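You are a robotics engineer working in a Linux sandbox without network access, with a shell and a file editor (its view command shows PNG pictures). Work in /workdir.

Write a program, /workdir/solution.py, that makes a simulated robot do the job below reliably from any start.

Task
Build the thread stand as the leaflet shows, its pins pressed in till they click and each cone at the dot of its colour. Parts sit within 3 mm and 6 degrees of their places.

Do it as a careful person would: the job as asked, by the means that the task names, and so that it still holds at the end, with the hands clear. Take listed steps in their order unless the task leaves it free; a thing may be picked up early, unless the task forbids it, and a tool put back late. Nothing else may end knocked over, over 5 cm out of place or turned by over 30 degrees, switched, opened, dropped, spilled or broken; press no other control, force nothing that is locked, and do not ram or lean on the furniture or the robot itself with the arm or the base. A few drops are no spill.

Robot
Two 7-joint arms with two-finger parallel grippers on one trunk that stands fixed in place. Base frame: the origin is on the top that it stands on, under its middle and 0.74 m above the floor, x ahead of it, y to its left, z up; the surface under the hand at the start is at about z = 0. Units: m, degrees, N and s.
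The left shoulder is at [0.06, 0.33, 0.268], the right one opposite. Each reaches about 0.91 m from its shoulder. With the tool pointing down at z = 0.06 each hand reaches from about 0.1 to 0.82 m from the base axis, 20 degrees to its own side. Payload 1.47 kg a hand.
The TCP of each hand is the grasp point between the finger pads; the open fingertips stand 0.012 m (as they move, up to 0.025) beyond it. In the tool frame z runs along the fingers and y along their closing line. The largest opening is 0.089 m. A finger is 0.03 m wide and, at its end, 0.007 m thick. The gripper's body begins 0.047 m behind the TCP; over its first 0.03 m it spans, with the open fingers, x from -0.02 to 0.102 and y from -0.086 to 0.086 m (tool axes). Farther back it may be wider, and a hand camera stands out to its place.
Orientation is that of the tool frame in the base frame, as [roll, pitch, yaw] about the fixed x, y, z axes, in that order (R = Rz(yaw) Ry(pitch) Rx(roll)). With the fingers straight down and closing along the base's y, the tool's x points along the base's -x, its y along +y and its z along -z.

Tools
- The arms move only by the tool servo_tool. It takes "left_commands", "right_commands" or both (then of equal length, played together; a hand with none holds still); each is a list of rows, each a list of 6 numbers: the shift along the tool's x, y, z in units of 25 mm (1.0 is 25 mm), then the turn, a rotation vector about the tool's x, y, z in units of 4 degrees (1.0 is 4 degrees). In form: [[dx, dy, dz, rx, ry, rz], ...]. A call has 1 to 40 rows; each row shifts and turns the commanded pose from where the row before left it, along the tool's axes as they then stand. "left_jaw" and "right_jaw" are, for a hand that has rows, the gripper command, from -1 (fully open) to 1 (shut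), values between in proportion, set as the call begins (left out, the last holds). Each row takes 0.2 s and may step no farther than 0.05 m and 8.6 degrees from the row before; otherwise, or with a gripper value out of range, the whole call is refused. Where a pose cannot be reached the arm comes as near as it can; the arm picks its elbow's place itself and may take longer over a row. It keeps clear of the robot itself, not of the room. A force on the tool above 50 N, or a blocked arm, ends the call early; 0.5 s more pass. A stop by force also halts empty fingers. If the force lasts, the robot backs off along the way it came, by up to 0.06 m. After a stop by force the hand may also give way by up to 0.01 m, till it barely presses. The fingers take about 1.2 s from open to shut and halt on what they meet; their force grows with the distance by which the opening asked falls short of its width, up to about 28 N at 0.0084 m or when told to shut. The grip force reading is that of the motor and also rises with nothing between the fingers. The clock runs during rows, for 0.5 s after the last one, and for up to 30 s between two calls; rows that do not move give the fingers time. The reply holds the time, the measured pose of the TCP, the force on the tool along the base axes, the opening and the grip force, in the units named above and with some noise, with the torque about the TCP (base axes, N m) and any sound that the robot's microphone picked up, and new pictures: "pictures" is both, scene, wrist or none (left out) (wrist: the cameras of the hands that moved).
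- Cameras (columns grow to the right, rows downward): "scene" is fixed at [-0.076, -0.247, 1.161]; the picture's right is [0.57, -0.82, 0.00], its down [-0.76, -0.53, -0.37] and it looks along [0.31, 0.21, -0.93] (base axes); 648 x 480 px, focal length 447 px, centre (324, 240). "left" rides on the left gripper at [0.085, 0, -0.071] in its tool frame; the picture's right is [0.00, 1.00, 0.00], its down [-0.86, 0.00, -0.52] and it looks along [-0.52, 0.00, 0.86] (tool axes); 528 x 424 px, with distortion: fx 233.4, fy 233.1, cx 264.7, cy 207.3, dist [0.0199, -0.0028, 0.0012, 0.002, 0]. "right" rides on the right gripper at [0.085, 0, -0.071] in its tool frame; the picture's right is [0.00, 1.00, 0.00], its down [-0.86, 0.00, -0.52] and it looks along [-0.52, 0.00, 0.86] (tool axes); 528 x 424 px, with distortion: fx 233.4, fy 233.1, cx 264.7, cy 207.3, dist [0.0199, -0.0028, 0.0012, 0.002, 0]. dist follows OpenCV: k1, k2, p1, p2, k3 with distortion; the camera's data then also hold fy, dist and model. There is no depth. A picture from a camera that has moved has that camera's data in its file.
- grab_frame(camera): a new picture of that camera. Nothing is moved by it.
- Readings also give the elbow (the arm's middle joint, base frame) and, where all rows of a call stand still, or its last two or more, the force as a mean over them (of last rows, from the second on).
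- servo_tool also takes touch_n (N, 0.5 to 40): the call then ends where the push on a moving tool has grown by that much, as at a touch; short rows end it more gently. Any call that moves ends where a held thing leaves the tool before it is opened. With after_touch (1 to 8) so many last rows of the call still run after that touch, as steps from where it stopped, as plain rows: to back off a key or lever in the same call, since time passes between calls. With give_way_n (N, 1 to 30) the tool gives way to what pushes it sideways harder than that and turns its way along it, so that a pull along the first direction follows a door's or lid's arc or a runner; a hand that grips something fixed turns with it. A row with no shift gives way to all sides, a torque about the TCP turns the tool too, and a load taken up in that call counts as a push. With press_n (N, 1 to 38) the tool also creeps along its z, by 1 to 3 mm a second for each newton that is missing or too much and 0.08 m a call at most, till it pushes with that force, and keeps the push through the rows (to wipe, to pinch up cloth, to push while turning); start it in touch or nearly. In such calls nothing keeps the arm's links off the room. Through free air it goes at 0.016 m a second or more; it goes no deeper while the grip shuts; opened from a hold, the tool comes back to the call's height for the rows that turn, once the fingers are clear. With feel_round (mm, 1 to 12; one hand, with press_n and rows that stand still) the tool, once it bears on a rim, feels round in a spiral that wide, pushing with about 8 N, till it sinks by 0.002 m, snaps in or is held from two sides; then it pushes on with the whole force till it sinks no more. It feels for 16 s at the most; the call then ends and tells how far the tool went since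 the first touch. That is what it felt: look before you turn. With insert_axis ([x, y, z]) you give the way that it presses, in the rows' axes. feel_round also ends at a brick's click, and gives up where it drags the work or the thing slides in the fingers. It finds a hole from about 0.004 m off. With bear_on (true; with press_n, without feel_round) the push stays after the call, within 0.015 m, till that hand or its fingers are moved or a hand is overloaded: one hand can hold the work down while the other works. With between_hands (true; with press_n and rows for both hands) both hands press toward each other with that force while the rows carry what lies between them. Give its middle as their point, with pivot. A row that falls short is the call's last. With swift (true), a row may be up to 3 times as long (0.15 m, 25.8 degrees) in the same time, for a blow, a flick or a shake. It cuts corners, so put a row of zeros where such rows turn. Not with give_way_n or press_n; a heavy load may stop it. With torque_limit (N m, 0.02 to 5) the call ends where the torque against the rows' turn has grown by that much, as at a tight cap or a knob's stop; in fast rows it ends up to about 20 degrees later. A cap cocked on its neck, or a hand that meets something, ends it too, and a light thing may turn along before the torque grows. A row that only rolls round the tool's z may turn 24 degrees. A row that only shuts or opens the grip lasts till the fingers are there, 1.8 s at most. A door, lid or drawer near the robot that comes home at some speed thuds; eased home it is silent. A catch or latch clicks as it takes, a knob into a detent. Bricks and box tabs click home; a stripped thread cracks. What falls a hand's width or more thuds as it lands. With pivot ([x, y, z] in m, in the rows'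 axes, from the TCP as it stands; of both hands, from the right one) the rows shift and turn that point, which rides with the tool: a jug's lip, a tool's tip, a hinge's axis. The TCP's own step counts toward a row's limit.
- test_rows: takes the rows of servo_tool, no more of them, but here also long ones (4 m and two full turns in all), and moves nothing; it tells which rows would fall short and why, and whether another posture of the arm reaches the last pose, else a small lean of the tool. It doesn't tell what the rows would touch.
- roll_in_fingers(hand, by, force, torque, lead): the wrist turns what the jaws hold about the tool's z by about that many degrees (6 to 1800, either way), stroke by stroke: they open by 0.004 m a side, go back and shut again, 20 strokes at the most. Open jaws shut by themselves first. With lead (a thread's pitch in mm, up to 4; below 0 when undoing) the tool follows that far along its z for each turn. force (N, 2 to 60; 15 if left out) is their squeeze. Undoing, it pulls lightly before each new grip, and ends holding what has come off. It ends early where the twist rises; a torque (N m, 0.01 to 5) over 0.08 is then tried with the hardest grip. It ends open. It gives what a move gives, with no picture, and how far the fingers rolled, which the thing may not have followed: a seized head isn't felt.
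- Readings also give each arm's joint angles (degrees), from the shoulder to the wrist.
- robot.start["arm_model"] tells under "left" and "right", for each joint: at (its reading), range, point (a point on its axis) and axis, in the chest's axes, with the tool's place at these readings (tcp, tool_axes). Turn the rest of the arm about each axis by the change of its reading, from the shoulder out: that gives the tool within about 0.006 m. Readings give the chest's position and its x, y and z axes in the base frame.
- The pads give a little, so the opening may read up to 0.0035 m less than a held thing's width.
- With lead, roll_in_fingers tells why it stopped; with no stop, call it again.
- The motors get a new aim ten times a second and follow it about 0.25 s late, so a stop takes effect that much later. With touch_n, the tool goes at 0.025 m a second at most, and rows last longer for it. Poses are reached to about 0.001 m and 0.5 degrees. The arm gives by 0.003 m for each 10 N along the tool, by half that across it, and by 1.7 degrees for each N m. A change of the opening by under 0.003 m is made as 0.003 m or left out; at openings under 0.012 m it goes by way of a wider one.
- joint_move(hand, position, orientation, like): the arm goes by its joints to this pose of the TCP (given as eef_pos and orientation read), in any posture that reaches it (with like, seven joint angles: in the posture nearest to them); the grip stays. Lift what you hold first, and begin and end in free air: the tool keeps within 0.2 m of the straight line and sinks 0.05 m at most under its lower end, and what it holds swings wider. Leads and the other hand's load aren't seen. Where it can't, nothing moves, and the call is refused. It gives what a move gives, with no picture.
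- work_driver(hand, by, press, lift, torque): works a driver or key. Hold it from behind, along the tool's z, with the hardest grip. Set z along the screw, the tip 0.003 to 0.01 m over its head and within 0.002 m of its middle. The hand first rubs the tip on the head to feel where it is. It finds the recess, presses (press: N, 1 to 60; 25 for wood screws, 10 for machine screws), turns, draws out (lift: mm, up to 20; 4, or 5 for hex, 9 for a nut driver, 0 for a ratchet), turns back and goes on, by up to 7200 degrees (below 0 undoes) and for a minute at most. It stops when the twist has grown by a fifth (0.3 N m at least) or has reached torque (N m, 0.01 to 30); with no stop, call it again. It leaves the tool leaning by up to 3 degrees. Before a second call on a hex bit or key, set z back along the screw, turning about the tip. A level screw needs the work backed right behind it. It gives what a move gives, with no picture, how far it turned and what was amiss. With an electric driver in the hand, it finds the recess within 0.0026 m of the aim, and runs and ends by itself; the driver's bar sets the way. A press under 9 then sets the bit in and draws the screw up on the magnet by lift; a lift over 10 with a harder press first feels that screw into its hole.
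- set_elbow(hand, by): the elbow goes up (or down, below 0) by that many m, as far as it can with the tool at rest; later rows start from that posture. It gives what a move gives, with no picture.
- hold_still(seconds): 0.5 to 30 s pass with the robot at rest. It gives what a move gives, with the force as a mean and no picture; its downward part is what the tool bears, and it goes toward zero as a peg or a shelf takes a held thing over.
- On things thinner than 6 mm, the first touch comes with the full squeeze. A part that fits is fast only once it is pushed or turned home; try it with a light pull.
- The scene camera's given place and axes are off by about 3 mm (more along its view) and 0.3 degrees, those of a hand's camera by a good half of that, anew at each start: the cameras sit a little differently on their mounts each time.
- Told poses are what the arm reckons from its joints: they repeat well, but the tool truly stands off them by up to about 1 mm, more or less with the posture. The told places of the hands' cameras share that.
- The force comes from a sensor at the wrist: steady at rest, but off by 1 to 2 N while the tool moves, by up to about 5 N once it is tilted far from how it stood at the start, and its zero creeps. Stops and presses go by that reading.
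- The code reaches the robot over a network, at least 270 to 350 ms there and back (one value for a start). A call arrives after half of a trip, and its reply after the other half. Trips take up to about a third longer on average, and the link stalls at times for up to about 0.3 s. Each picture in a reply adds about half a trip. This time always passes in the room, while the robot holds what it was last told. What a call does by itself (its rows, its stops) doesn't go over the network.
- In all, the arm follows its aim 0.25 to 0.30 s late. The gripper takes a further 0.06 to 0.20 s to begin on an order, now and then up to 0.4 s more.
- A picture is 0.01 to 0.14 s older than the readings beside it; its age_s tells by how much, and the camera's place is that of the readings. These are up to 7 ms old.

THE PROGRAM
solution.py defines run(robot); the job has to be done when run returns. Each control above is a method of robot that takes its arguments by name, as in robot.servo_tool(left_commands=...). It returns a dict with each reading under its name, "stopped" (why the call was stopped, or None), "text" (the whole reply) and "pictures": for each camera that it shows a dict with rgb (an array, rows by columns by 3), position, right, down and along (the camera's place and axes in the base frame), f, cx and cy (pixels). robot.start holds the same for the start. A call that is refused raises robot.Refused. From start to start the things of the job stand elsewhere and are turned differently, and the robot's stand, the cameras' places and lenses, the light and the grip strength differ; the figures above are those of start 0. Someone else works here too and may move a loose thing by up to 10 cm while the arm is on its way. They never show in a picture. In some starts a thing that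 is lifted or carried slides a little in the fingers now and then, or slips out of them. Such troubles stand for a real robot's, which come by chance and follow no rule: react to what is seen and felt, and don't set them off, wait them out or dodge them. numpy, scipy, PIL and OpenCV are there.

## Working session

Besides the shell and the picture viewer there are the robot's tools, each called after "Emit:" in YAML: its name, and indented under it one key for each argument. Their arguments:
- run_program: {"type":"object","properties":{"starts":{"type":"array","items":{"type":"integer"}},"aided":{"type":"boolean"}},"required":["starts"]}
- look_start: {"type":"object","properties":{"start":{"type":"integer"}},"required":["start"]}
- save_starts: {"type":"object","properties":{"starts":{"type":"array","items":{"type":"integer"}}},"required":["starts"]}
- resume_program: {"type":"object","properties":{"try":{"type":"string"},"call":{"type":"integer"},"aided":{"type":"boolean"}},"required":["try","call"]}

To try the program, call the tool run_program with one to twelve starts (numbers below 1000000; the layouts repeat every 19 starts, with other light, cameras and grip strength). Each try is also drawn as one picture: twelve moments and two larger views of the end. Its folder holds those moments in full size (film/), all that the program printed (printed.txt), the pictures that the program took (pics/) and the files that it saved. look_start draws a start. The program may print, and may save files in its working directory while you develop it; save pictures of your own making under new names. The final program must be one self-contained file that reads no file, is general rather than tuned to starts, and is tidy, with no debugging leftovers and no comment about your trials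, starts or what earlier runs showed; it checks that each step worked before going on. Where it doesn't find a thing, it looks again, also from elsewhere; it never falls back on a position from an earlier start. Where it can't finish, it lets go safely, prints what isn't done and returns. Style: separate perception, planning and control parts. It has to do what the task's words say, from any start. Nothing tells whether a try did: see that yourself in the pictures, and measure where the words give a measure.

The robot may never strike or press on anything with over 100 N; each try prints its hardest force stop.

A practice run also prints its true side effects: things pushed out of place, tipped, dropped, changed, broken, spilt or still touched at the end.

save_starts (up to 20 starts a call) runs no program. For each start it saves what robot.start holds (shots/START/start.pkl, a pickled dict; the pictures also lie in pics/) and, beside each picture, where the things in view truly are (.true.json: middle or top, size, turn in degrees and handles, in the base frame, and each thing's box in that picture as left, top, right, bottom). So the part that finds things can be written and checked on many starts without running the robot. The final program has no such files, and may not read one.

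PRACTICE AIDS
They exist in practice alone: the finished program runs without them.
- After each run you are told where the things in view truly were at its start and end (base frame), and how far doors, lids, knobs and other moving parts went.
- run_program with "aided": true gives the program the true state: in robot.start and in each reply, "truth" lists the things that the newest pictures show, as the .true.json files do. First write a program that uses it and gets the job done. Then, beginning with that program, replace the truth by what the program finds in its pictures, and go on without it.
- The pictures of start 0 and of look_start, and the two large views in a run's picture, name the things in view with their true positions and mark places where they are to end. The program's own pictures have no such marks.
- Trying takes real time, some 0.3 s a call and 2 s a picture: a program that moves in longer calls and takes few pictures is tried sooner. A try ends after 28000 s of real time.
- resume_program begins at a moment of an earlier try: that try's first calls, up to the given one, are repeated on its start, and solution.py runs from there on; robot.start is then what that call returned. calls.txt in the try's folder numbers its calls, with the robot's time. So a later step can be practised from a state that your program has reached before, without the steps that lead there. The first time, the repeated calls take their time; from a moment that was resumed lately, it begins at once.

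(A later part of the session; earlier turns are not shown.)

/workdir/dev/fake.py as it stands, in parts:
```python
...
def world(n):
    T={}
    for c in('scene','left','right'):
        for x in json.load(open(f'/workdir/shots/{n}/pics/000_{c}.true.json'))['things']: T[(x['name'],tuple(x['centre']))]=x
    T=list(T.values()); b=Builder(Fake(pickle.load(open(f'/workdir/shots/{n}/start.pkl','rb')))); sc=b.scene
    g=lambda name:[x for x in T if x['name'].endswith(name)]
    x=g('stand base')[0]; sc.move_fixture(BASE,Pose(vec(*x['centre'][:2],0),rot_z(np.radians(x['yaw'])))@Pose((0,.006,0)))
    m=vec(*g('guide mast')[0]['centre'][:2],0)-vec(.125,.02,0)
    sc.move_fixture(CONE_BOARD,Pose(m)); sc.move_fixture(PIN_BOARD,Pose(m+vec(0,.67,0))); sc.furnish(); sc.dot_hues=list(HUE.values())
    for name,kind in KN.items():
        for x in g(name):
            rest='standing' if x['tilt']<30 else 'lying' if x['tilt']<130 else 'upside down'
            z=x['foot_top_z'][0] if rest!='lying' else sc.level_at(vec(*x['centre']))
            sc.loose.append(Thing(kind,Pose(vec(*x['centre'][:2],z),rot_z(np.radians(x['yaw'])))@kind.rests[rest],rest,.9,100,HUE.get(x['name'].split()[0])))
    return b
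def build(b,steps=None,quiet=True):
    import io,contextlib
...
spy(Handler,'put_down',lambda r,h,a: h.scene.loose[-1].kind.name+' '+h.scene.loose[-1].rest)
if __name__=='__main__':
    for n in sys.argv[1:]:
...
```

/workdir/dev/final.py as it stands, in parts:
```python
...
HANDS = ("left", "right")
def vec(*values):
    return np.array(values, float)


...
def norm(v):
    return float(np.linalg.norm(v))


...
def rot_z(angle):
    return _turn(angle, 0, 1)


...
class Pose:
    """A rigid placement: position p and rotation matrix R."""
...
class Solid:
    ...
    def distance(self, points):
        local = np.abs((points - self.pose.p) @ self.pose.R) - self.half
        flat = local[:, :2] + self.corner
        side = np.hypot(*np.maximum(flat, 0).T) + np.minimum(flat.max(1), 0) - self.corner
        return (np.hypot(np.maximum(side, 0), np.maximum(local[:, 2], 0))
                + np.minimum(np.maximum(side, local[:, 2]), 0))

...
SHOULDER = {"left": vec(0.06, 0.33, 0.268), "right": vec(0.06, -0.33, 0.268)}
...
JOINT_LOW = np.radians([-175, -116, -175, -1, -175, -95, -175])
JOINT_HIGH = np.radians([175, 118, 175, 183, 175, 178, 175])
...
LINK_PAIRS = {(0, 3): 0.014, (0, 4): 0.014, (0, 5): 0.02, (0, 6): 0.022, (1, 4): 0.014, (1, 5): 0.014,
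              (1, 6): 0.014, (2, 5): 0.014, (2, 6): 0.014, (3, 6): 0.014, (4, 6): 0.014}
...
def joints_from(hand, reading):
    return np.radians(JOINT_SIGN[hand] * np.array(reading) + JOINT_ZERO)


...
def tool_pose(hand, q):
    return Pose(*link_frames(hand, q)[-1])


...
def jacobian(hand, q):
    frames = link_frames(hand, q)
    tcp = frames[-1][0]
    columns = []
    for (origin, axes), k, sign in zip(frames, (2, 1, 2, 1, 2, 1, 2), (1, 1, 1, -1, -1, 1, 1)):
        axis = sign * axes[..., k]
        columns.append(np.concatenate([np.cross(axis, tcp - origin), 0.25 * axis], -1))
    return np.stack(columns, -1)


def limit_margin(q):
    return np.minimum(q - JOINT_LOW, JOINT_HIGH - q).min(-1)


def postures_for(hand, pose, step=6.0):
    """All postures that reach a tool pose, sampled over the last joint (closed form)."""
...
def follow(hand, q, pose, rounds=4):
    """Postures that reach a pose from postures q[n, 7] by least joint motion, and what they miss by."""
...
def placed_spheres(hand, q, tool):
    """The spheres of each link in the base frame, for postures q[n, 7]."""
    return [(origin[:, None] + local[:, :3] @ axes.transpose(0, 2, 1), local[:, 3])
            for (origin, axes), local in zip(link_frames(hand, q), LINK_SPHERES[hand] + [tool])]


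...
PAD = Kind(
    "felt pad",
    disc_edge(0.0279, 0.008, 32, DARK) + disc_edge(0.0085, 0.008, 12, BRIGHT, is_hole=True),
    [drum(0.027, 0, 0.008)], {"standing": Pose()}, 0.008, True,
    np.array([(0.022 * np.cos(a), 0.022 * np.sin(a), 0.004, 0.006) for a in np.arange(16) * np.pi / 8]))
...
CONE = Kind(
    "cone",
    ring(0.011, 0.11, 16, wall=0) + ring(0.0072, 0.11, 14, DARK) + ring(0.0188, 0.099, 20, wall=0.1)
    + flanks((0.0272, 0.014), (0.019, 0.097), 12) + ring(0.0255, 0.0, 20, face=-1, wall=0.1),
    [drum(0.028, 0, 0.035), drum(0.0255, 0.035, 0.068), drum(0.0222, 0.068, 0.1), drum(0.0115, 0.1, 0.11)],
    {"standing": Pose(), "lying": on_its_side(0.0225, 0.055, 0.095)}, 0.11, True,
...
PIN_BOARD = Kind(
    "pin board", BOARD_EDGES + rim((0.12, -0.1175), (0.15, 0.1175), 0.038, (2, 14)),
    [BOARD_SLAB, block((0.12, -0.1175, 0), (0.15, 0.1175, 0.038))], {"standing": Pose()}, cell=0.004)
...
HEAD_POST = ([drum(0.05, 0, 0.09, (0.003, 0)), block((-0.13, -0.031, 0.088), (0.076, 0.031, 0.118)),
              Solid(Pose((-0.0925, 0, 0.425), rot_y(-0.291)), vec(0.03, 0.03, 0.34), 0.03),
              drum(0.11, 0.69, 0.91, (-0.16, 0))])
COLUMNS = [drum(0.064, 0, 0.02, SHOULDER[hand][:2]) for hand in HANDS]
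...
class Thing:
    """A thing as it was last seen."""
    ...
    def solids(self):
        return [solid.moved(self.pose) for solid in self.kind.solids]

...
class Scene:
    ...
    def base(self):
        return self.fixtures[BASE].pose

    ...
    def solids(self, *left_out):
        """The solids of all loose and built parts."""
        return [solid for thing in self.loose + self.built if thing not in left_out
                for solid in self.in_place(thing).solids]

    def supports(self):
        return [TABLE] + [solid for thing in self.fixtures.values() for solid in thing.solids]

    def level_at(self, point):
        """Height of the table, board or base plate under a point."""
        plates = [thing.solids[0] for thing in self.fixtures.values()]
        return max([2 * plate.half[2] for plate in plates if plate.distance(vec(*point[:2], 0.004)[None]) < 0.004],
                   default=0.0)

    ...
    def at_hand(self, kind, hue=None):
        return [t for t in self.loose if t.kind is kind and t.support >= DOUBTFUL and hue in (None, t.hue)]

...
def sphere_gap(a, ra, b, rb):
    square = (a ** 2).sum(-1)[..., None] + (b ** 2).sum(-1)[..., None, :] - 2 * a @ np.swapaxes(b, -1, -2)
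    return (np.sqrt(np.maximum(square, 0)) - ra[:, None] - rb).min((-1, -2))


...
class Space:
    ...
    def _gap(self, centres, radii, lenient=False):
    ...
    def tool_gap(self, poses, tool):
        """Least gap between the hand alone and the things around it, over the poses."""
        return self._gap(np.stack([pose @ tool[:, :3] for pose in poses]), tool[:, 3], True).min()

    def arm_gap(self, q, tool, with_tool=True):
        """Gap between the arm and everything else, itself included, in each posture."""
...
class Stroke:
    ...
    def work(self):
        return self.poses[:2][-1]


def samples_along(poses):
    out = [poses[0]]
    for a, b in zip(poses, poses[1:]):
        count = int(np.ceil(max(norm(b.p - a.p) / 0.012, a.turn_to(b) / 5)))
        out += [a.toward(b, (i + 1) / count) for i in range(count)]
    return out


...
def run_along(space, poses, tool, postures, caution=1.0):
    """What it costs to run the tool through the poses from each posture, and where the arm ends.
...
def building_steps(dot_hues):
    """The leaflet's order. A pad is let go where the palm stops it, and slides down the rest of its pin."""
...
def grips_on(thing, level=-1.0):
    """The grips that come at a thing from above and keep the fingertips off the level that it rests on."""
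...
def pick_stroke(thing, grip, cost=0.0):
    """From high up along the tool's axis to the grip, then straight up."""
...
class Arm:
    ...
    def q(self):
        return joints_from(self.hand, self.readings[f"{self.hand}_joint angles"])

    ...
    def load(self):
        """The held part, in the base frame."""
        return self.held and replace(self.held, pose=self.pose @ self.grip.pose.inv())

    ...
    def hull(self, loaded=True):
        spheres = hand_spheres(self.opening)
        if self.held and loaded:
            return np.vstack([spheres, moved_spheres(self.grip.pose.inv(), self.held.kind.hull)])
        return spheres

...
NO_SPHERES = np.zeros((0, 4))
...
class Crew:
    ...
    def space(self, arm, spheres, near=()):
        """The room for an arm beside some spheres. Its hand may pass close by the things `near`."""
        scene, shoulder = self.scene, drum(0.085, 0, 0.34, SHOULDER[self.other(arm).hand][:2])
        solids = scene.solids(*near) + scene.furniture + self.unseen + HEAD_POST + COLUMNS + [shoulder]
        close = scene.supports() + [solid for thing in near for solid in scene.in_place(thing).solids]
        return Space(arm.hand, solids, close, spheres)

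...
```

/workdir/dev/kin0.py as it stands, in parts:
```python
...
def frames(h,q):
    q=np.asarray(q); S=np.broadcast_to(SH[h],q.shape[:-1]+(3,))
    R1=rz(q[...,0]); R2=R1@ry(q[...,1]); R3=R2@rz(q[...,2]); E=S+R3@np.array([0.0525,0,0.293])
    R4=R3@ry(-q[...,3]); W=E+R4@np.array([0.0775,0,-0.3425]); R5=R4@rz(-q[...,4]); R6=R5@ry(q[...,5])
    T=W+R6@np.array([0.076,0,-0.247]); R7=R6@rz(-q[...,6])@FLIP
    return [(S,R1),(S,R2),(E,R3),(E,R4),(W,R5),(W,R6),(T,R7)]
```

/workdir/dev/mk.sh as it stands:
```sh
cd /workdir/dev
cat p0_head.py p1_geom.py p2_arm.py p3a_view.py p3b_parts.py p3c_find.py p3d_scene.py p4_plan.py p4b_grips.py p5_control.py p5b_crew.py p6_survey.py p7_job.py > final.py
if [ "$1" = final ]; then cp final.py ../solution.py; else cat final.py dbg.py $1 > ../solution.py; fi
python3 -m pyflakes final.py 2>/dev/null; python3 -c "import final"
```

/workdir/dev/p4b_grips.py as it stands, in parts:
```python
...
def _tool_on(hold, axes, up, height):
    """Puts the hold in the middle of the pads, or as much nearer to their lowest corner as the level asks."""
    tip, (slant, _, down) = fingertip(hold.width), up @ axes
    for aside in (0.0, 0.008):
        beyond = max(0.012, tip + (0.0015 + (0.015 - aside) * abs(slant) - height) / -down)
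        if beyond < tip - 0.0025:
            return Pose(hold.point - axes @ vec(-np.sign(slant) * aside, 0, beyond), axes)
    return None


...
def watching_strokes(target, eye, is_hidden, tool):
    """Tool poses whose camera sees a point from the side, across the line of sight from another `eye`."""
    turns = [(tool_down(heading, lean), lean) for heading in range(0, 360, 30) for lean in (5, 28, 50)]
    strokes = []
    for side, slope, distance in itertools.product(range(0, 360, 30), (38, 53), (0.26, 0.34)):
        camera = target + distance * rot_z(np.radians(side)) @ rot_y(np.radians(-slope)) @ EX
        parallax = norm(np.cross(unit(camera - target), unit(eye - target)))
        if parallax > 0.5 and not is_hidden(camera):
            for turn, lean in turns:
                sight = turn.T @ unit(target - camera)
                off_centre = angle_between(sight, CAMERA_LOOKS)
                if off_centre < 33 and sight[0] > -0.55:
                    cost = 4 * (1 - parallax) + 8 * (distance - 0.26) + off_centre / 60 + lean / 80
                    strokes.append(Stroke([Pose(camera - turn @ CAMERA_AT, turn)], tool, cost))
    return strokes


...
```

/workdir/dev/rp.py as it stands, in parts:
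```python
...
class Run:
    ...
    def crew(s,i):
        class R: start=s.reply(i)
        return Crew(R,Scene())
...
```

```bash
cd /workdir/dev; python3 - <<'E'
from ed import *
sub('p4b_grips.py',"if beyond < tip - 0.0025:","if beyond < tip - 0.002:")
E
sh mk.sh trace.py; (python3 fake.py 0 1 2 3 4 5 6 7 8 9 > /tmp/a.txt 2>&1 &  python3 fake.py 10 11 12 13 14 15 16 17 18 > /tmp/b.txt 2>&1; wait); cat /tmp/a.txt /tmp/b.txt | cut -c1-330
```

```text
0 False cpu 81 calls 1253 jm 658 put_down cone holder standing | cone holder 2: the left hand cannot get to the place | cone 1: no cone is to be seen | cone 1: no cone is to be seen | cone 1: no cone is to be seen | cone 1: no cone is to be seen | cone 1: no cone is to be seen | cone 1: no cone is to be seen | cone 1: no cone is
1 True cpu 52 calls 418 jm 127 put_down cone holder standing | cone holder 3: the left hand cannot get to the place | cone holder 4: the left arm has come to a posture that does not serve
2 True cpu 42 calls 447 jm 159 hand_over True
3 False cpu 216 calls 198 jm 93 felt pad 1: the left arm finds no way | felt pad 1: the left arm finds no way | felt pad 1: the left arm finds no way | felt pad 1: the left arm finds no way | felt pad 1: the left arm finds no way | felt pad 2: the left arm finds no way | felt pad 2: the left arm finds no way | felt pad 2: the le
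4 False cpu 13 calls 154 jm 49 felt pad 4: neither hand can get at a felt pad | felt pad 4: neither hand can get at a felt pad | felt pad 4: neither hand can get at a felt pad | felt pad 4: neither hand can get at a felt pad | felt pad 4: neither hand can get at a felt pad | felt pad 4: neither hand can get at a felt pad | felt 
5 True cpu 44 calls 405 jm 117 hand_over True
6 False cpu 48 calls 1211 jm 616 cone 1: no cone is to be seen | cone 1: no cone is to be seen | cone 1: no cone is to be seen | cone 1: no cone is to be seen | cone 1: no cone is to be seen | cone 1: no cone is to be seen | cone 1: no cone is to be seen | cone 1: no cone is to be seen | cone 1: no cone is to be seen | cone 1: n
7 False cpu 16 calls 137 jm 32 felt pad 4: neither hand can get at a felt pad | felt pad 4: neither hand can get at a felt pad | felt pad 4: neither hand can get at a felt pad | felt pad 4: neither hand can get at a felt pad | felt pad 4: neither hand can get at a felt pad | felt pad 4: neither hand can get at a felt pad | felt 
8 False cpu 16 calls 138 jm 33 spool pin 2: the left arm has come to a posture that does not serve | felt pad 4: neither hand can get at a felt pad | felt pad 4: neither hand can get at a felt pad | felt pad 4: neither hand can get at a felt pad | felt pad 4: neither hand can get at a felt pad | felt pad 4: neither hand can get 
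9 False cpu 14 calls 134 jm 29 spool pin 2: the left arm has come to a posture that does not serve | felt pad 4: neither hand can get at a felt pad | felt pad 4: neither hand can get at a felt pad | felt pad 4: neither hand can get at a felt pad | felt pad 4: neither hand can get at a felt pad | felt pad 4: neither hand can get 
10 False cpu 11 calls 128 jm 39 felt pad 3: neither hand can get at a felt pad | felt pad 3: neither hand can get at a felt pad | felt pad 3: neither hand can get at a felt pad | felt pad 3: neither hand can get at a felt pad | felt pad 3: neither hand can get at a felt pad | felt pad 3: neither hand can get at a felt pad | felt
11 True cpu 49 calls 406 jm 118 hand_over True
12 False cpu 12 calls 112 jm 23 felt pad 3: neither hand can get at a felt pad | felt pad 3: neither hand can get at a felt pad | felt pad 3: neither hand can get at a felt pad | felt pad 3: neither hand can get at a felt pad | felt pad 3: neither hand can get at a felt pad | felt pad 3: neither hand can get at a felt pad | felt
13 True cpu 32 calls 402 jm 125 spool pin 4: the left arm has come to a posture that does not serve | felt pad 4: the right arm has come to a posture that does not serve | post_watcher NONE felt pad | post_watcher NONE guide
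14 False cpu 16 calls 134 jm 29 felt pad 4: neither hand can get at a felt pad | felt pad 4: neither hand can get at a felt pad | felt pad 4: neither hand can get at a felt pad | felt pad 4: neither hand can get at a felt pad | felt pad 4: neither hand can get at a felt pad | felt pad 4: neither hand can get at a felt pad | felt
15 False cpu 14 calls 133 jm 28 felt pad 4: neither hand can get at a felt pad | felt pad 4: neither hand can get at a felt pad | felt pad 4: neither hand can get at a felt pad | felt pad 4: neither hand can get at a felt pad | felt pad 4: neither hand can get at a felt pad | felt pad 4: neither hand can get at a felt pad | felt
16 True cpu 34 calls 386 jm 108 spool pin 4: the left arm has come to a posture that does not serve | felt pad 3: the right arm has come to a posture that does not serve | post_watcher NONE cone holder | cone holder 4: the left arm has come to a posture that does not serve | post_watcher NONE guide
17 True cpu 36 calls 384 jm 104 spool pin 4: the left arm has come to a posture that does not serve | post_watcher NONE felt pad
18 False cpu 39 calls 170 jm 65 felt pad 4: the right arm finds no way | felt pad 4: the right arm has come to a posture that does not serve | felt pad 4: the right arm has come to a posture that does not serve | felt pad 4: the right arm has come to a posture that does not serve | felt pad 4: the right arm has come to a posture
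```

```bash
cd /workdir/dev; python3 - <<'E'
from fake import *
for n in (3,4,7,10,12,18):
  b=world(n); sc=b.scene; crew=b.crew
  for t in sc.at_hand(PAD):
    r=norm((t.middle-SHOULDER['left'])[:2])
    if r>0.2: continue
    G=list(grips_on(t,sc.level_at(t.middle)))
    arm=crew.arms[0]; sp=crew.space(arm,NO_SPHERES,[t]); out=[]
    for g in G:
        s=pick_stroke(t,g); P=postures_for('left',s.work)
        tg=sp.tool_gap(samples_along(s.poses),s.tool)
        ag=sp.arm_gap(P,s.tool,False) if len(P) else [-1]
        c=run_along(sp,s.poses[1::-1],s.tool,P)[0] if len(P) else [np.inf]
        out.append((round(np.degrees(s.work.yaw)),round(tg*1e3),len(P),round(max(ag)*1e3),round(min(c),1)))
    print(n,t.middle,round(r,3),[o for o in out if o[1]>0 and o[3]>-5][:9])
E
```

```text
3 [0.2  0.27 0.01] 0.148 [(90, 17, 58, 4, np.float64(inf)), (110, 16, 56, 12, np.float64(inf)), (-150, 17, 58, 15, np.float64(inf)), (-130, 17, 56, -2, np.float64(inf)), (-90, 17, 52, 4, np.float64(inf)), (-70, 16, 50, 24, np.float64(inf)), (-50, 17, 52, 17, np.float64(inf)), (-30, 17, 56, 12, np.float64(inf)), (-10, 17, 54, 14, np.float64(inf))]
7 [0.24 0.37 0.01] 0.189 [(90, 17, 48, 32, np.float64(inf)), (110, 16, 54, 32, np.float64(inf)), (130, 17, 54, 32, np.float64(inf)), (150, 17, 54, 32, np.float64(inf)), (170, 17, 56, 15, np.float64(inf)), (-170, 17, 54, 3, np.float64(inf)), (-150, 17, 54, 11, np.float64(inf)), (-130, 17, 56, 32, np.float64(inf)), (-110, 16, 54, 32, np.float64(inf))]
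7 [0.24 0.26 0.01] 0.198 [(90, 17, 58, 32, np.float64(inf)), (110, 16, 52, 32, np.float64(inf)), (130, 17, 60, 31, np.float64(inf)), (150, 17, 58, 13, np.float64(inf)), (170, 17, 54, 14, np.float64(inf)), (-170, 17, 60, 32, np.float64(inf)), (-150, 17, 56, 32, np.float64(inf)), (-130, 17, 54, 32, np.float64(inf)), (-110, 16, 56, 32, np.float64(inf))]
10 [0.2  0.37 0.01] 0.141 [(130, 17, 56, -3, np.float64(inf)), (150, 17, 52, 7, np.float64(inf)), (-110, 16, 56, 9, np.float64(inf)), (-50, 17, 50, -3, np.float64(inf)), (-30, 17, 46, 17, np.float64(inf)), (-10, 17, 50, 11, np.float64(inf)), (10, 17, 54, 5, np.float64(inf)), (30, 17, 50, 7, np.float64(inf)), (50, 17, 50, 14, np.float64(inf))]
12 [0.2  0.37 0.01] 0.141 [(130, 17, 56, -3, np.float64(inf)), (150, 17, 52, 7, np.float64(inf)), (-110, 16, 56, 9, np.float64(inf)), (-50, 17, 50, -3, np.float64(inf)), (-30, 17, 46, 17, np.float64(inf)), (-10, 17, 50, 11, np.float64(inf)), (10, 17, 54, 5, np.float64(inf)), (30, 17, 50, 7, np.float64(inf)), (50, 17, 50, 14, np.float64(inf))]
18 [0.2  0.27 0.01] 0.148 [(90, 17, 58, 4, np.float64(inf)), (110, 16, 56, 12, np.float64(inf)), (-150, 17, 58, 15, np.float64(inf)), (-130, 17, 56, -2, np.float64(inf)), (-90, 17, 52, 4, np.float64(inf)), (-70, 16, 50, 24, np.float64(inf)), (-50, 17, 52, 17, np.float64(inf)), (-30, 17, 56, 12, np.float64(inf)), (-10, 17, 54, 14, np.float64(inf))]
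```

```bash
cd /workdir/dev; python3 - <<'E'
from fake import *
b=world(7); sc=b.scene; crew=b.crew
t=min(sc.at_hand(PAD),key=lambda t:norm((t.middle-SHOULDER['left'])[:2]))
arm=crew.arms[0]; sp=crew.space(arm,NO_SPHERES,[t])
g=list(grips_on(t,sc.level_at(t.middle)))[1]
s=pick_stroke(t,g); P=postures_for('left',s.work); ag=sp.arm_gap(P,s.tool,False); q=P[np.argsort(-ag)[:1]]
print([p.p for p in s.poses])
for pose in samples_along(s.poses[1::-1])[::2]:
    q0=q; q,m=follow('left',q,pose,2); L=placed_spheres('left',q,s.tool)
    print(pose.p[2].round(3),np.degrees(q[0]).round(),m.round(4),sp.arm_gap(q,s.tool,False).round(3),{k:round(float(sphere_gap(*L[k[0]],*L[k[1]])[0])*1e3) for k in LINK_PAIRS if sphere_gap(*L[k[0]],*L[k[1]])[0]<.03},[round(sp._gap(*l)[0]*1e3) for l in L[1:6]])
print(np.sort(run_along(sp,s.poses[1::-1],s.tool,P)[0])[:3])
E
```

```text
[array([0.24, 0.37, 0.17]), array([0.24, 0.37, 0.03]), array([0.24, 0.37, 0.17])]
0.033 [-72.   6.  90.  24. 166. -25. 100.] [0.] [0.03] {} [40, 40, 40, 40, 40]
0.055 [-115.    6.  129.   25.  170.  -28.   94.] [0.01] [0.03] {} [40, 40, 40, 40, 40]
0.078 [-114.   14.  132.   25.  163.  -35.  104.] [0.] [0.03] {} [40, 40, 40, 40, 40]
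0.101 [-115.   19.  136.   26.  160.  -41.  108.] [0.] [0.03] {} [40, 40, 40, 40, 40]
0.124 [-116.   23.  139.   27.  160.  -47.  110.] [0.] [0.03] {} [40, 40, 40, 40, 40]
0.147 [-116.   26.  141.   29.  159.  -52.  111.] [0.] [0.03] {} [40, 40, 40, 40, 40]
0.17 [-116.   29.  143.   31.  160.  -57.  112.] [0.] [0.03] {} [40, 40, 40, 40, 40]
[inf inf inf]
```

```bash
cd /workdir/dev; cat > why.py <<'E'
from fake import *
from collections import Counter
def why(sp,poses,tool,P,caution=1.0):
    out=[]
    for q in P:
        q=q[None]; res='ok'
        for i,pose in enumerate(samples_along(poses)):
            q0=q; q,m=follow(sp.hand,q,pose,2); L=placed_spheres(sp.hand,q,tool)
            if m[0]>5e-4: res='miss'
            elif limit_margin(q)[0]<=.07*caution: res='lim%d'%(1+np.argmin(np.minimum(q-JOINT_LOW,JOINT_HIGH-q)))
            elif np.abs(q-q0).max()>.3-.1*caution: res='fast%d'%(1+np.abs(q-q0).argmax())
            elif sp.arm_gap(q,tool,False)[0]<=.005*caution-.003:
                d={k:sphere_gap(*L[k[0]],*L[k[1]])[0]-r for k,r in LINK_PAIRS.items()}; d.update({k:sp._gap(*L[k])[0]-.004 for k in range(1,6)}); res='gap'+str(min(d,key=d.get))
            if res!='ok': res+='@0' if i==0 else ''; break
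        out.append(res)
    return Counter(out)
E
python3 - <<'E'
from why import *
for n in (7,10):
  b=world(n); sc=b.scene; crew=b.crew
  t=min(sc.at_hand(PAD),key=lambda t:norm((t.middle-SHOULDER['left'])[:2]))
  arm=crew.arms[0]; sp=crew.space(arm,NO_SPHERES,[t])
  for g in list(grips_on(t,sc.level_at(t.middle)))[::3]:
    s=pick_stroke(t,g); P=postures_for('left',s.work); print(n,round(np.degrees(s.work.yaw)),dict(why(sp,s.poses[1::-1],s.tool,P)))
E
```

```text
7 90 {'miss': 40, 'gap3@0': 6, 'gap(1, 4)@0': 2}
7 150 {'gap3@0': 6, 'gap(1, 4)@0': 2, 'miss': 46}
7 -150 {'gap3@0': 6, 'gap(1, 4)@0': 2, 'miss': 46}
7 -90 {'gap3@0': 6, 'gap(1, 4)@0': 2, 'miss': 46}
7 -30 {'miss': 40, 'gap3@0': 6, 'gap(1, 4)@0': 2}
7 30 {'miss': 42, 'gap3@0': 6, 'gap(1, 4)@0': 2}
10 90 {'gap(0, 6)@0': 25, 'gap(1, 4)@0': 1, 'gap(1, 5)@0': 18, 'gap3@0': 2}
10 150 {'gap(1, 4)@0': 1, 'gap(1, 5)@0': 23, 'miss': 25, 'gap3@0': 3}
10 -150 {'gap(1, 4)@0': 1, 'gap(1, 5)@0': 7, 'gap(0, 6)@0': 43, 'gap3@0': 1}
10 -90 {'gap(1, 4)@0': 1, 'gap(1, 5)@0': 21, 'gap(0, 6)@0': 28, 'gap3@0': 2}
10 -30 {'gap(1, 5)@0': 20, 'miss': 22, 'gap(1, 4)@0': 1, 'gap3@0': 3}
10 30 {'miss': 23, 'gap(1, 4)@0': 1, 'gap(1, 5)@0': 23, 'gap3@0': 3}
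```

```bash
cd /workdir/dev; python3 - <<'E'
from why import *
b=world(7); sc=b.scene; crew=b.crew
t=min(sc.at_hand(PAD),key=lambda t:norm((t.middle-SHOULDER['left'])[:2]))
g=list(grips_on(t,sc.level_at(t.middle)))[3]
s=pick_stroke(t,g); P=postures_for('left',s.work)[::5]
S=samples_along(s.poses[1::-1]); q=P
print(np.degrees(P).round())
print(np.linalg.svd(jacobian('left',P),compute_uv=False)[:,-1].round(4))
for pose in S[:4]:
    q0=q; q,m=follow('left',q,pose,2); print((m*1e3).round(1),np.degrees(np.abs(q-q0).max(1)).round())
E
```

```text
[[  88.   82.  -94.   12.  -96.  -83.  -50.]
 [  96.   25. -100.   19. -131.  -34.  -20.]
 [  98.   11.  -95.   23. -155.  -26.   10.]
 [ -73.    7.   92.   24.  163.  -25.   64.]
 [ -72.   19.   99.   20.  139.  -30.   94.]
 [ -67.   46.   99.   14.  112.  -50.  124.]
 [ -86.  -36.   80.   16. -120.  -41.  -32.]
 [ -83.  -16.   82.   21. -146.  -28.   -2.]
 [ -84.   -4.   92.   24. -169.  -24.   28.]
 [ 107.  -14.  -83.   22.  149.  -27.   82.]
 [ 110.  -31.  -79.   17.  124.  -38.  112.]]
[0.09 0.04 0.02 0.01 0.03 0.07 0.06 0.03 0.01 0.02 0.05]
[0. 0. 0. 0. 0. 0. 0. 0. 0. 0. 0.] [0. 0. 0. 0. 0. 0. 0. 0. 0. 0. 0.]
[1.4 2.7 4.3 0.7 3.7 1.5 1.8 4.4 5.4 4.7 2. ] [ 3.  4. 14. 22.  6.  3.  3.  8. 20.  9.  3.]
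[ 1.5  2.5  6.9  5.4  3.7  1.5  1.7  4.8 11.4  5.6  2. ] [ 3.  4. 10.  6.  5.  3.  3.  7. 11.  8.  3.]
[1.5 2.1 4.2 3.8 2.9 1.4 1.5 3.7 4.  4.1 1.7] [3. 3. 5. 5. 4. 3. 3. 5. 6. 6. 3.]
```

```bash
cd /workdir/dev; cat > /tmp/chk.py <<'E'
from rp import *
import final
errs=[]
for d in sorted(glob.glob('/workdir/runs/013_*'))[:12]:
    L=[e for e in pickle.load(open(d+'/log.pkl','rb')) if isinstance(e[2],dict)]
    for a,b in zip(L,L[1:]):
        if b[0]!='servo_tool': continue
        for h in HANDS:
            if h+'_commands' in b[1]:
                qa,qb=(joints_from(h,x[2][h+'_joint angles']) for x in (a,b)); A,B=tool_pose(h,qa),tool_pose(h,qb)
                if norm(A.p-B.p)<0.05: continue
                q=qa[None]
                for p in samples_along([A,B]): q,m=follow(h,q,p,3)
                errs.append((np.degrees(np.abs(q[0]-qb).max()),np.degrees(qa[3])))
errs=np.array(errs)
for lo,hi in ((0,30),(30,50),(50,180)):
    e=errs[(errs[:,1]>=lo)&(errs[:,1]<hi),0]; print(lo,hi,len(e),np.percentile(e,[50,90,99,100]))
E
cp /tmp/chk.py chk.py; python3 chk.py; python3 - <<'E'
from ed import *
sub('p2_arm.py',"""    tcp = frames[-1][0]
    columns = []
    for (origin, axes), k, sign in zip(frames, (2, 1, 2, 1, 2, 1, 2), (1, 1, 1, -1, -1, 1, 1)):
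        axis = sign * axes[..., k]
""","""    tcp = frames[-1][0]
    frames[2] = (frames[1][0], frames[2][1])  # the third axis runs through the shoulder
    columns = []
    for (origin, axes), k, sign in zip(frames, (2, 1, 2, 1, 2, 1, 2), (1, 1, 1, -1, -1, 1, 1)):
        axis = sign * axes[..., k]
""")
E
sh mk.sh trace.py; python3 chk.py
```

```text
0 30 136 [0.43 1.24 3.34 4.76]
30 50 205 [0.38 1.34 4.75 5.23]
50 180 179 [0.36 1.1  4.24 6.05]
0 30 136 [0.4  0.91 1.9  3.94]
30 50 205 [0.3  1.04 4.65 5.32]
50 180 179 [0.26 1.02 4.29 6.04]
```

```bash
cd /workdir/dev; cat > all.sh <<'E'
(python3 fake.py 0 1 2 3 4 5 6 7 8 9 > /tmp/a.txt 2>&1 &  python3 fake.py 10 11 12 13 14 15 16 17 18 > /tmp/b.txt 2>&1; wait); cat /tmp/a.txt /tmp/b.txt | sed 's/has come to a posture that does not serve/BADPOSTURE/g; s/post_watcher/pw/g; s/neither hand can get at/NOHAND/g' | cut -c1-220
E
python3 - <<'E'
from ed import *
sub('fake.py',"    return b\ndef build","""    if not sc.at_hand(CONE,220): sc.loose.append(Thing(CONE,Pose((.17,-.3,0),rot_z(1.5))@CONE.rests['lying'],'lying',.9,100,220)); print('added cone')
    return b
def build""")
E
python3 - <<'E'
import json
for n in (0,6):
  for c in('scene','left','right'):
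    print(n,c,[(x['name'][:6],x['centre'],x['tilt'],x['yaw']) for x in json.load(open(f'/workdir/shots/{n}/pics/000_{c}.true.json'))['things'] if 'blue' in x['name']])
E
grep -h "blue" /workdir/runs/010_start19/*.txt /workdir/runs/010_start25/*.txt | head -3; grep -h "spot cone/" /workdir/runs/01[2-4]_start{38,44,19,25}/trace.txt 2>/dev/null| head -3
```

```text
0 scene []
0 left []
0 right []
6 scene []
6 left []
6 right []
   . #34 spot cone/st [ 308.6 -470.3   63.3] s0.87/248; cone/st [ 265.4 -365.2   63. ] s0.86/88; cone/st [ 104.6 -479.    54. ] s0.85/157; cone/st [ 396.6 -414.2   63. ] s0.82/122
```

```bash
cd /workdir/dev; python3 - <<'E'
import pickle,glob
for n in (19,25):
    for d in glob.glob(f'/workdir/runs/0*_start{n}')+glob.glob(f'/workdir/runs/0*_start{n+19}'):
        try: L=pickle.load(open(d+'/log.pkl','rb'))
        except: continue
        for e in L:
            T=(e[2].get('truth') or []) if isinstance(e[2],dict) else []
            T=T.get('things',T) if isinstance(T,dict) else T
            T=[t for t in T if 'blue' in t['name']]
            if T: print(d,T[0]['centre'],T[0]['tilt'],T[0]['yaw']); break
E
```

```text
Traceback (most recent call last):
  File "<stdin>", line 7, in <module>
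KeyError: 2
```

```bash
cd /workdir/dev; python3 - <<'E'
import pickle,glob
for n in (19,25):
    for d in glob.glob(f'/workdir/runs/01[1-4]_start{n}')+glob.glob(f'/workdir/runs/01[1-4]_start{n+19}'):
        try: L=pickle.load(open(d+'/log.pkl','rb'))
        except: continue
        for e in L:
            T=(e[2].get('truth') or []) if isinstance(e[2],dict) else []
            T=T.get('things',T) if isinstance(T,dict) else T
            T=[t for t in T if 'blue' in t['name']]
            if T: print(d,T[0]['centre'],T[0]['tilt'],T[0]['yaw']); break
E
ls /workdir/runs | tr '\n' ' '
```

```text
/workdir/runs/013_start44 [0.104, -0.479, 0.055] 0 7.0
002_start1 003_start0 004_start0 005_start2 005_start5 006_start5 007_start5 008_start5 008_start7 009_start5 009_start7 010_start19 010_start20 010_start21 010_start22 010_start23 010_start25 010_start27 010_start28 010_start29 010_start31 010_start32 010_start34 011_start17 011_start7 012_start7 013_start39 013_start41 013_start42 013_start43 013_start44 013_start46 013_start47 013_start48 013_start49 013_start50 013_start51 013_start55 014_start8 
```

```bash
cd /workdir/dev; python3 - <<'E'
from ed import *
sub('fake.py',"""Pose((.17,-.3,0),rot_z(1.5))@CONE.rests['lying'],'lying',.9,100,220)); print('added cone')""","""Pose((.104,-.479,0)),'standing',.9,100,220))""")
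E
sh all.sh
```

```text
0 False cpu 58 calls 1226 jm 609 cone 3: no cone is to be seen | cone 3: no cone is to be seen | cone 3: no cone is to be seen | cone 3: no cone is to be seen | cone 3: no cone is to be seen | cone 3: no cone is to be se
1 True cpu 52 calls 425 jm 144 
2 True cpu 38 calls 445 jm 157 hand_over True
3 True cpu 28 calls 404 jm 123 
4 True cpu 30 calls 402 jm 121 
5 True cpu 35 calls 404 jm 116 hand_over True
6 True cpu 31 calls 399 jm 120 pw NONE guide
7 True cpu 41 calls 419 jm 138 
8 True cpu 32 calls 397 jm 118 pw NONE felt pad
9 False cpu 53 calls 1183 jm 558 pw NONE cone holder | cone 3: no cone is to be seen | cone 3: no cone is to be seen | cone 3: no cone is to be seen | cone 3: no cone is to be seen | cone 3: no cone is to be seen | cone 
10 False cpu 40 calls 1019 jm 514 felt pad 4: no felt pad is to be seen | felt pad 4: no felt pad is to be seen | felt pad 4: no felt pad is to be seen | felt pad 4: no felt pad is to be seen | felt pad 4: no felt pad is
11 True cpu 65 calls 434 jm 148 pw NONE cone holder | hand_over True
12 False cpu 69 calls 1238 jm 733 felt pad 4: no felt pad is to be seen | felt pad 4: no felt pad is to be seen | felt pad 4: no felt pad is to be seen | felt pad 4: no felt pad is to be seen | felt pad 4: no felt pad is
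13 True cpu 32 calls 394 jm 115 pw NONE guide
14 True cpu 39 calls 419 jm 131 hand_over True
15 True cpu 35 calls 422 jm 134 hand_over True
16 True cpu 32 calls 392 jm 115 pw NONE cone holder | pw NONE guide
17 True cpu 28 calls 372 jm 91 
18 True cpu 36 calls 425 jm 146 pw NONE guide
```

```bash
cd /workdir/dev; python3 - <<'E'
from ed import *
sub('fake.py',"    return b\ndef build","""    if not sc.at_hand(CONE,0): sc.loose.append(Thing(CONE,Pose((.16,-.25,0),rot_z(1.))@CONE.rests['lying'],'lying',.9,100,0))
    for x in (-.12,-.032):
        for y in (-.055,.055):
            p=sc.fixtures[PIN_BOARD].pose@vec(x,y,.009)
            if len(sc.at_hand(PAD))<4 and all(norm(t.pose.p-p)>.05 for t in sc.loose): sc.loose.append(Thing(PAD,Pose(p),'standing',.9,100))
    return b
def build""")
sub('p4b_grips.py',"for lean in (5, 28, 50)]","for lean in (-25, 5, 28, 55)]","(38, 53), (0.26, 0.34)","(30, 42, 55), (0.26, 0.34)","off_centre / 60 + lean / 80","off_centre / 60 + abs(lean) / 80")
E
sh mk.sh trace.py; sh all.sh
```

```text
0 True cpu 39 calls 422 jm 134 hand_over True
1 True cpu 35 calls 396 jm 115 
2 True cpu 47 calls 441 jm 153 hand_over True
3 True cpu 34 calls 423 jm 142 
4 True cpu 39 calls 413 jm 132 
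5 True cpu 45 calls 416 jm 128 hand_over True
6 True cpu 26 calls 379 jm 98 
7 True cpu 35 calls 402 jm 121 
8 True cpu 41 calls 450 jm 169 
9 False cpu 52 calls 341 jm 124 cone 3: NOHAND a cone | cone 3: NOHAND a cone | cone 3: NOHAND a cone | cone 3: NOHAND a cone | cone 3: NOHAND a cone | cone 3: NOHAND a cone | cone 3: NOHAND a cone | cone 3: NOHAND a con
10 True cpu 42 calls 426 jm 138 hand_over True
11 True cpu 51 calls 414 jm 126 hand_over True
12 True cpu 38 calls 420 jm 132 hand_over True
13 True cpu 47 calls 421 jm 140 
14 True cpu 50 calls 422 jm 134 hand_over True
15 True cpu 32 calls 402 jm 114 hand_over True
16 True cpu 47 calls 397 jm 116 
17 True cpu 42 calls 417 jm 136 
18 True cpu 68 calls 439 jm 160 pw NONE cone
```

```bash
cd /workdir/dev; cat > stress.py <<'E'
from fake import *
import sys
seed=int(sys.argv[1]); N=int(sys.argv[2]); only=sys.argv[3:] 
def case(k):
    rng=np.random.default_rng(k); n=int(rng.integers(19)); b=world(n); sc=b.scene
    steps=building_steps(sc.dot_hues); i=int(rng.choice(len(steps),p=np.array([3]*4+[1]*4+[1.5]*4+[1.5]*4+[6,6])/40))
    for st in steps[:i+1]:
        t=sc.at_hand(st.kind,st.hue)[0]; sc.loose.remove(t)
        if st is not steps[i]: sc.built.append(replace(t,pose=st.pose(),rest='standing'))
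    st=steps[i]; src=t.middle
    sc.loose=[u for u in sc.loose if u.kind is not st.kind]
    for _ in range(500):
        rest=rng.choice(list(st.kind.rests)); p=src+rng.uniform()*(sc.base.p-src)+rng.normal(size=3)*.05; p[2]=0
        if p[0]<.1: continue
        p[2]=sc.level_at(p); th=Thing(st.kind,Pose(p,rot_z(rng.uniform(0,7)))@st.kind.rests[rest],rest,.9,100,st.hue)
        core=th.pose@st.kind.hull[:,:3]
        if min((s.distance(core)-.85*st.kind.hull[:,3]).min() for s in sc.solids()+sc.furniture+COLUMNS+HEAD_POST+[s for s in sc.supports()[1:] if s.pose.p[2]+s.half[2]>p[2]+.001])>0: break
    sc.loose.append(th); return b,st,th,n
if __name__=='__main__':
  for k in (map(int,only) if only else range(seed,seed+N)):
    b,st,th,n=case(k); d=f'{k} L{n} {st} {th.rest} {th.middle}'; ok,L,t=build(b,[st])
    L=[l.split(': ',1)[-1] for l in L]; L=[l for j,l in enumerate(L) if l not in L[:j]]
    print('OK ' if ok else 'BAD',d,f'{t:.0f}s',' | '.join(L)[:200],flush=True)
E
nohup python3 stress.py 0 120 > /tmp/s1.txt 2>&1 &
```

```text
(no output)
```

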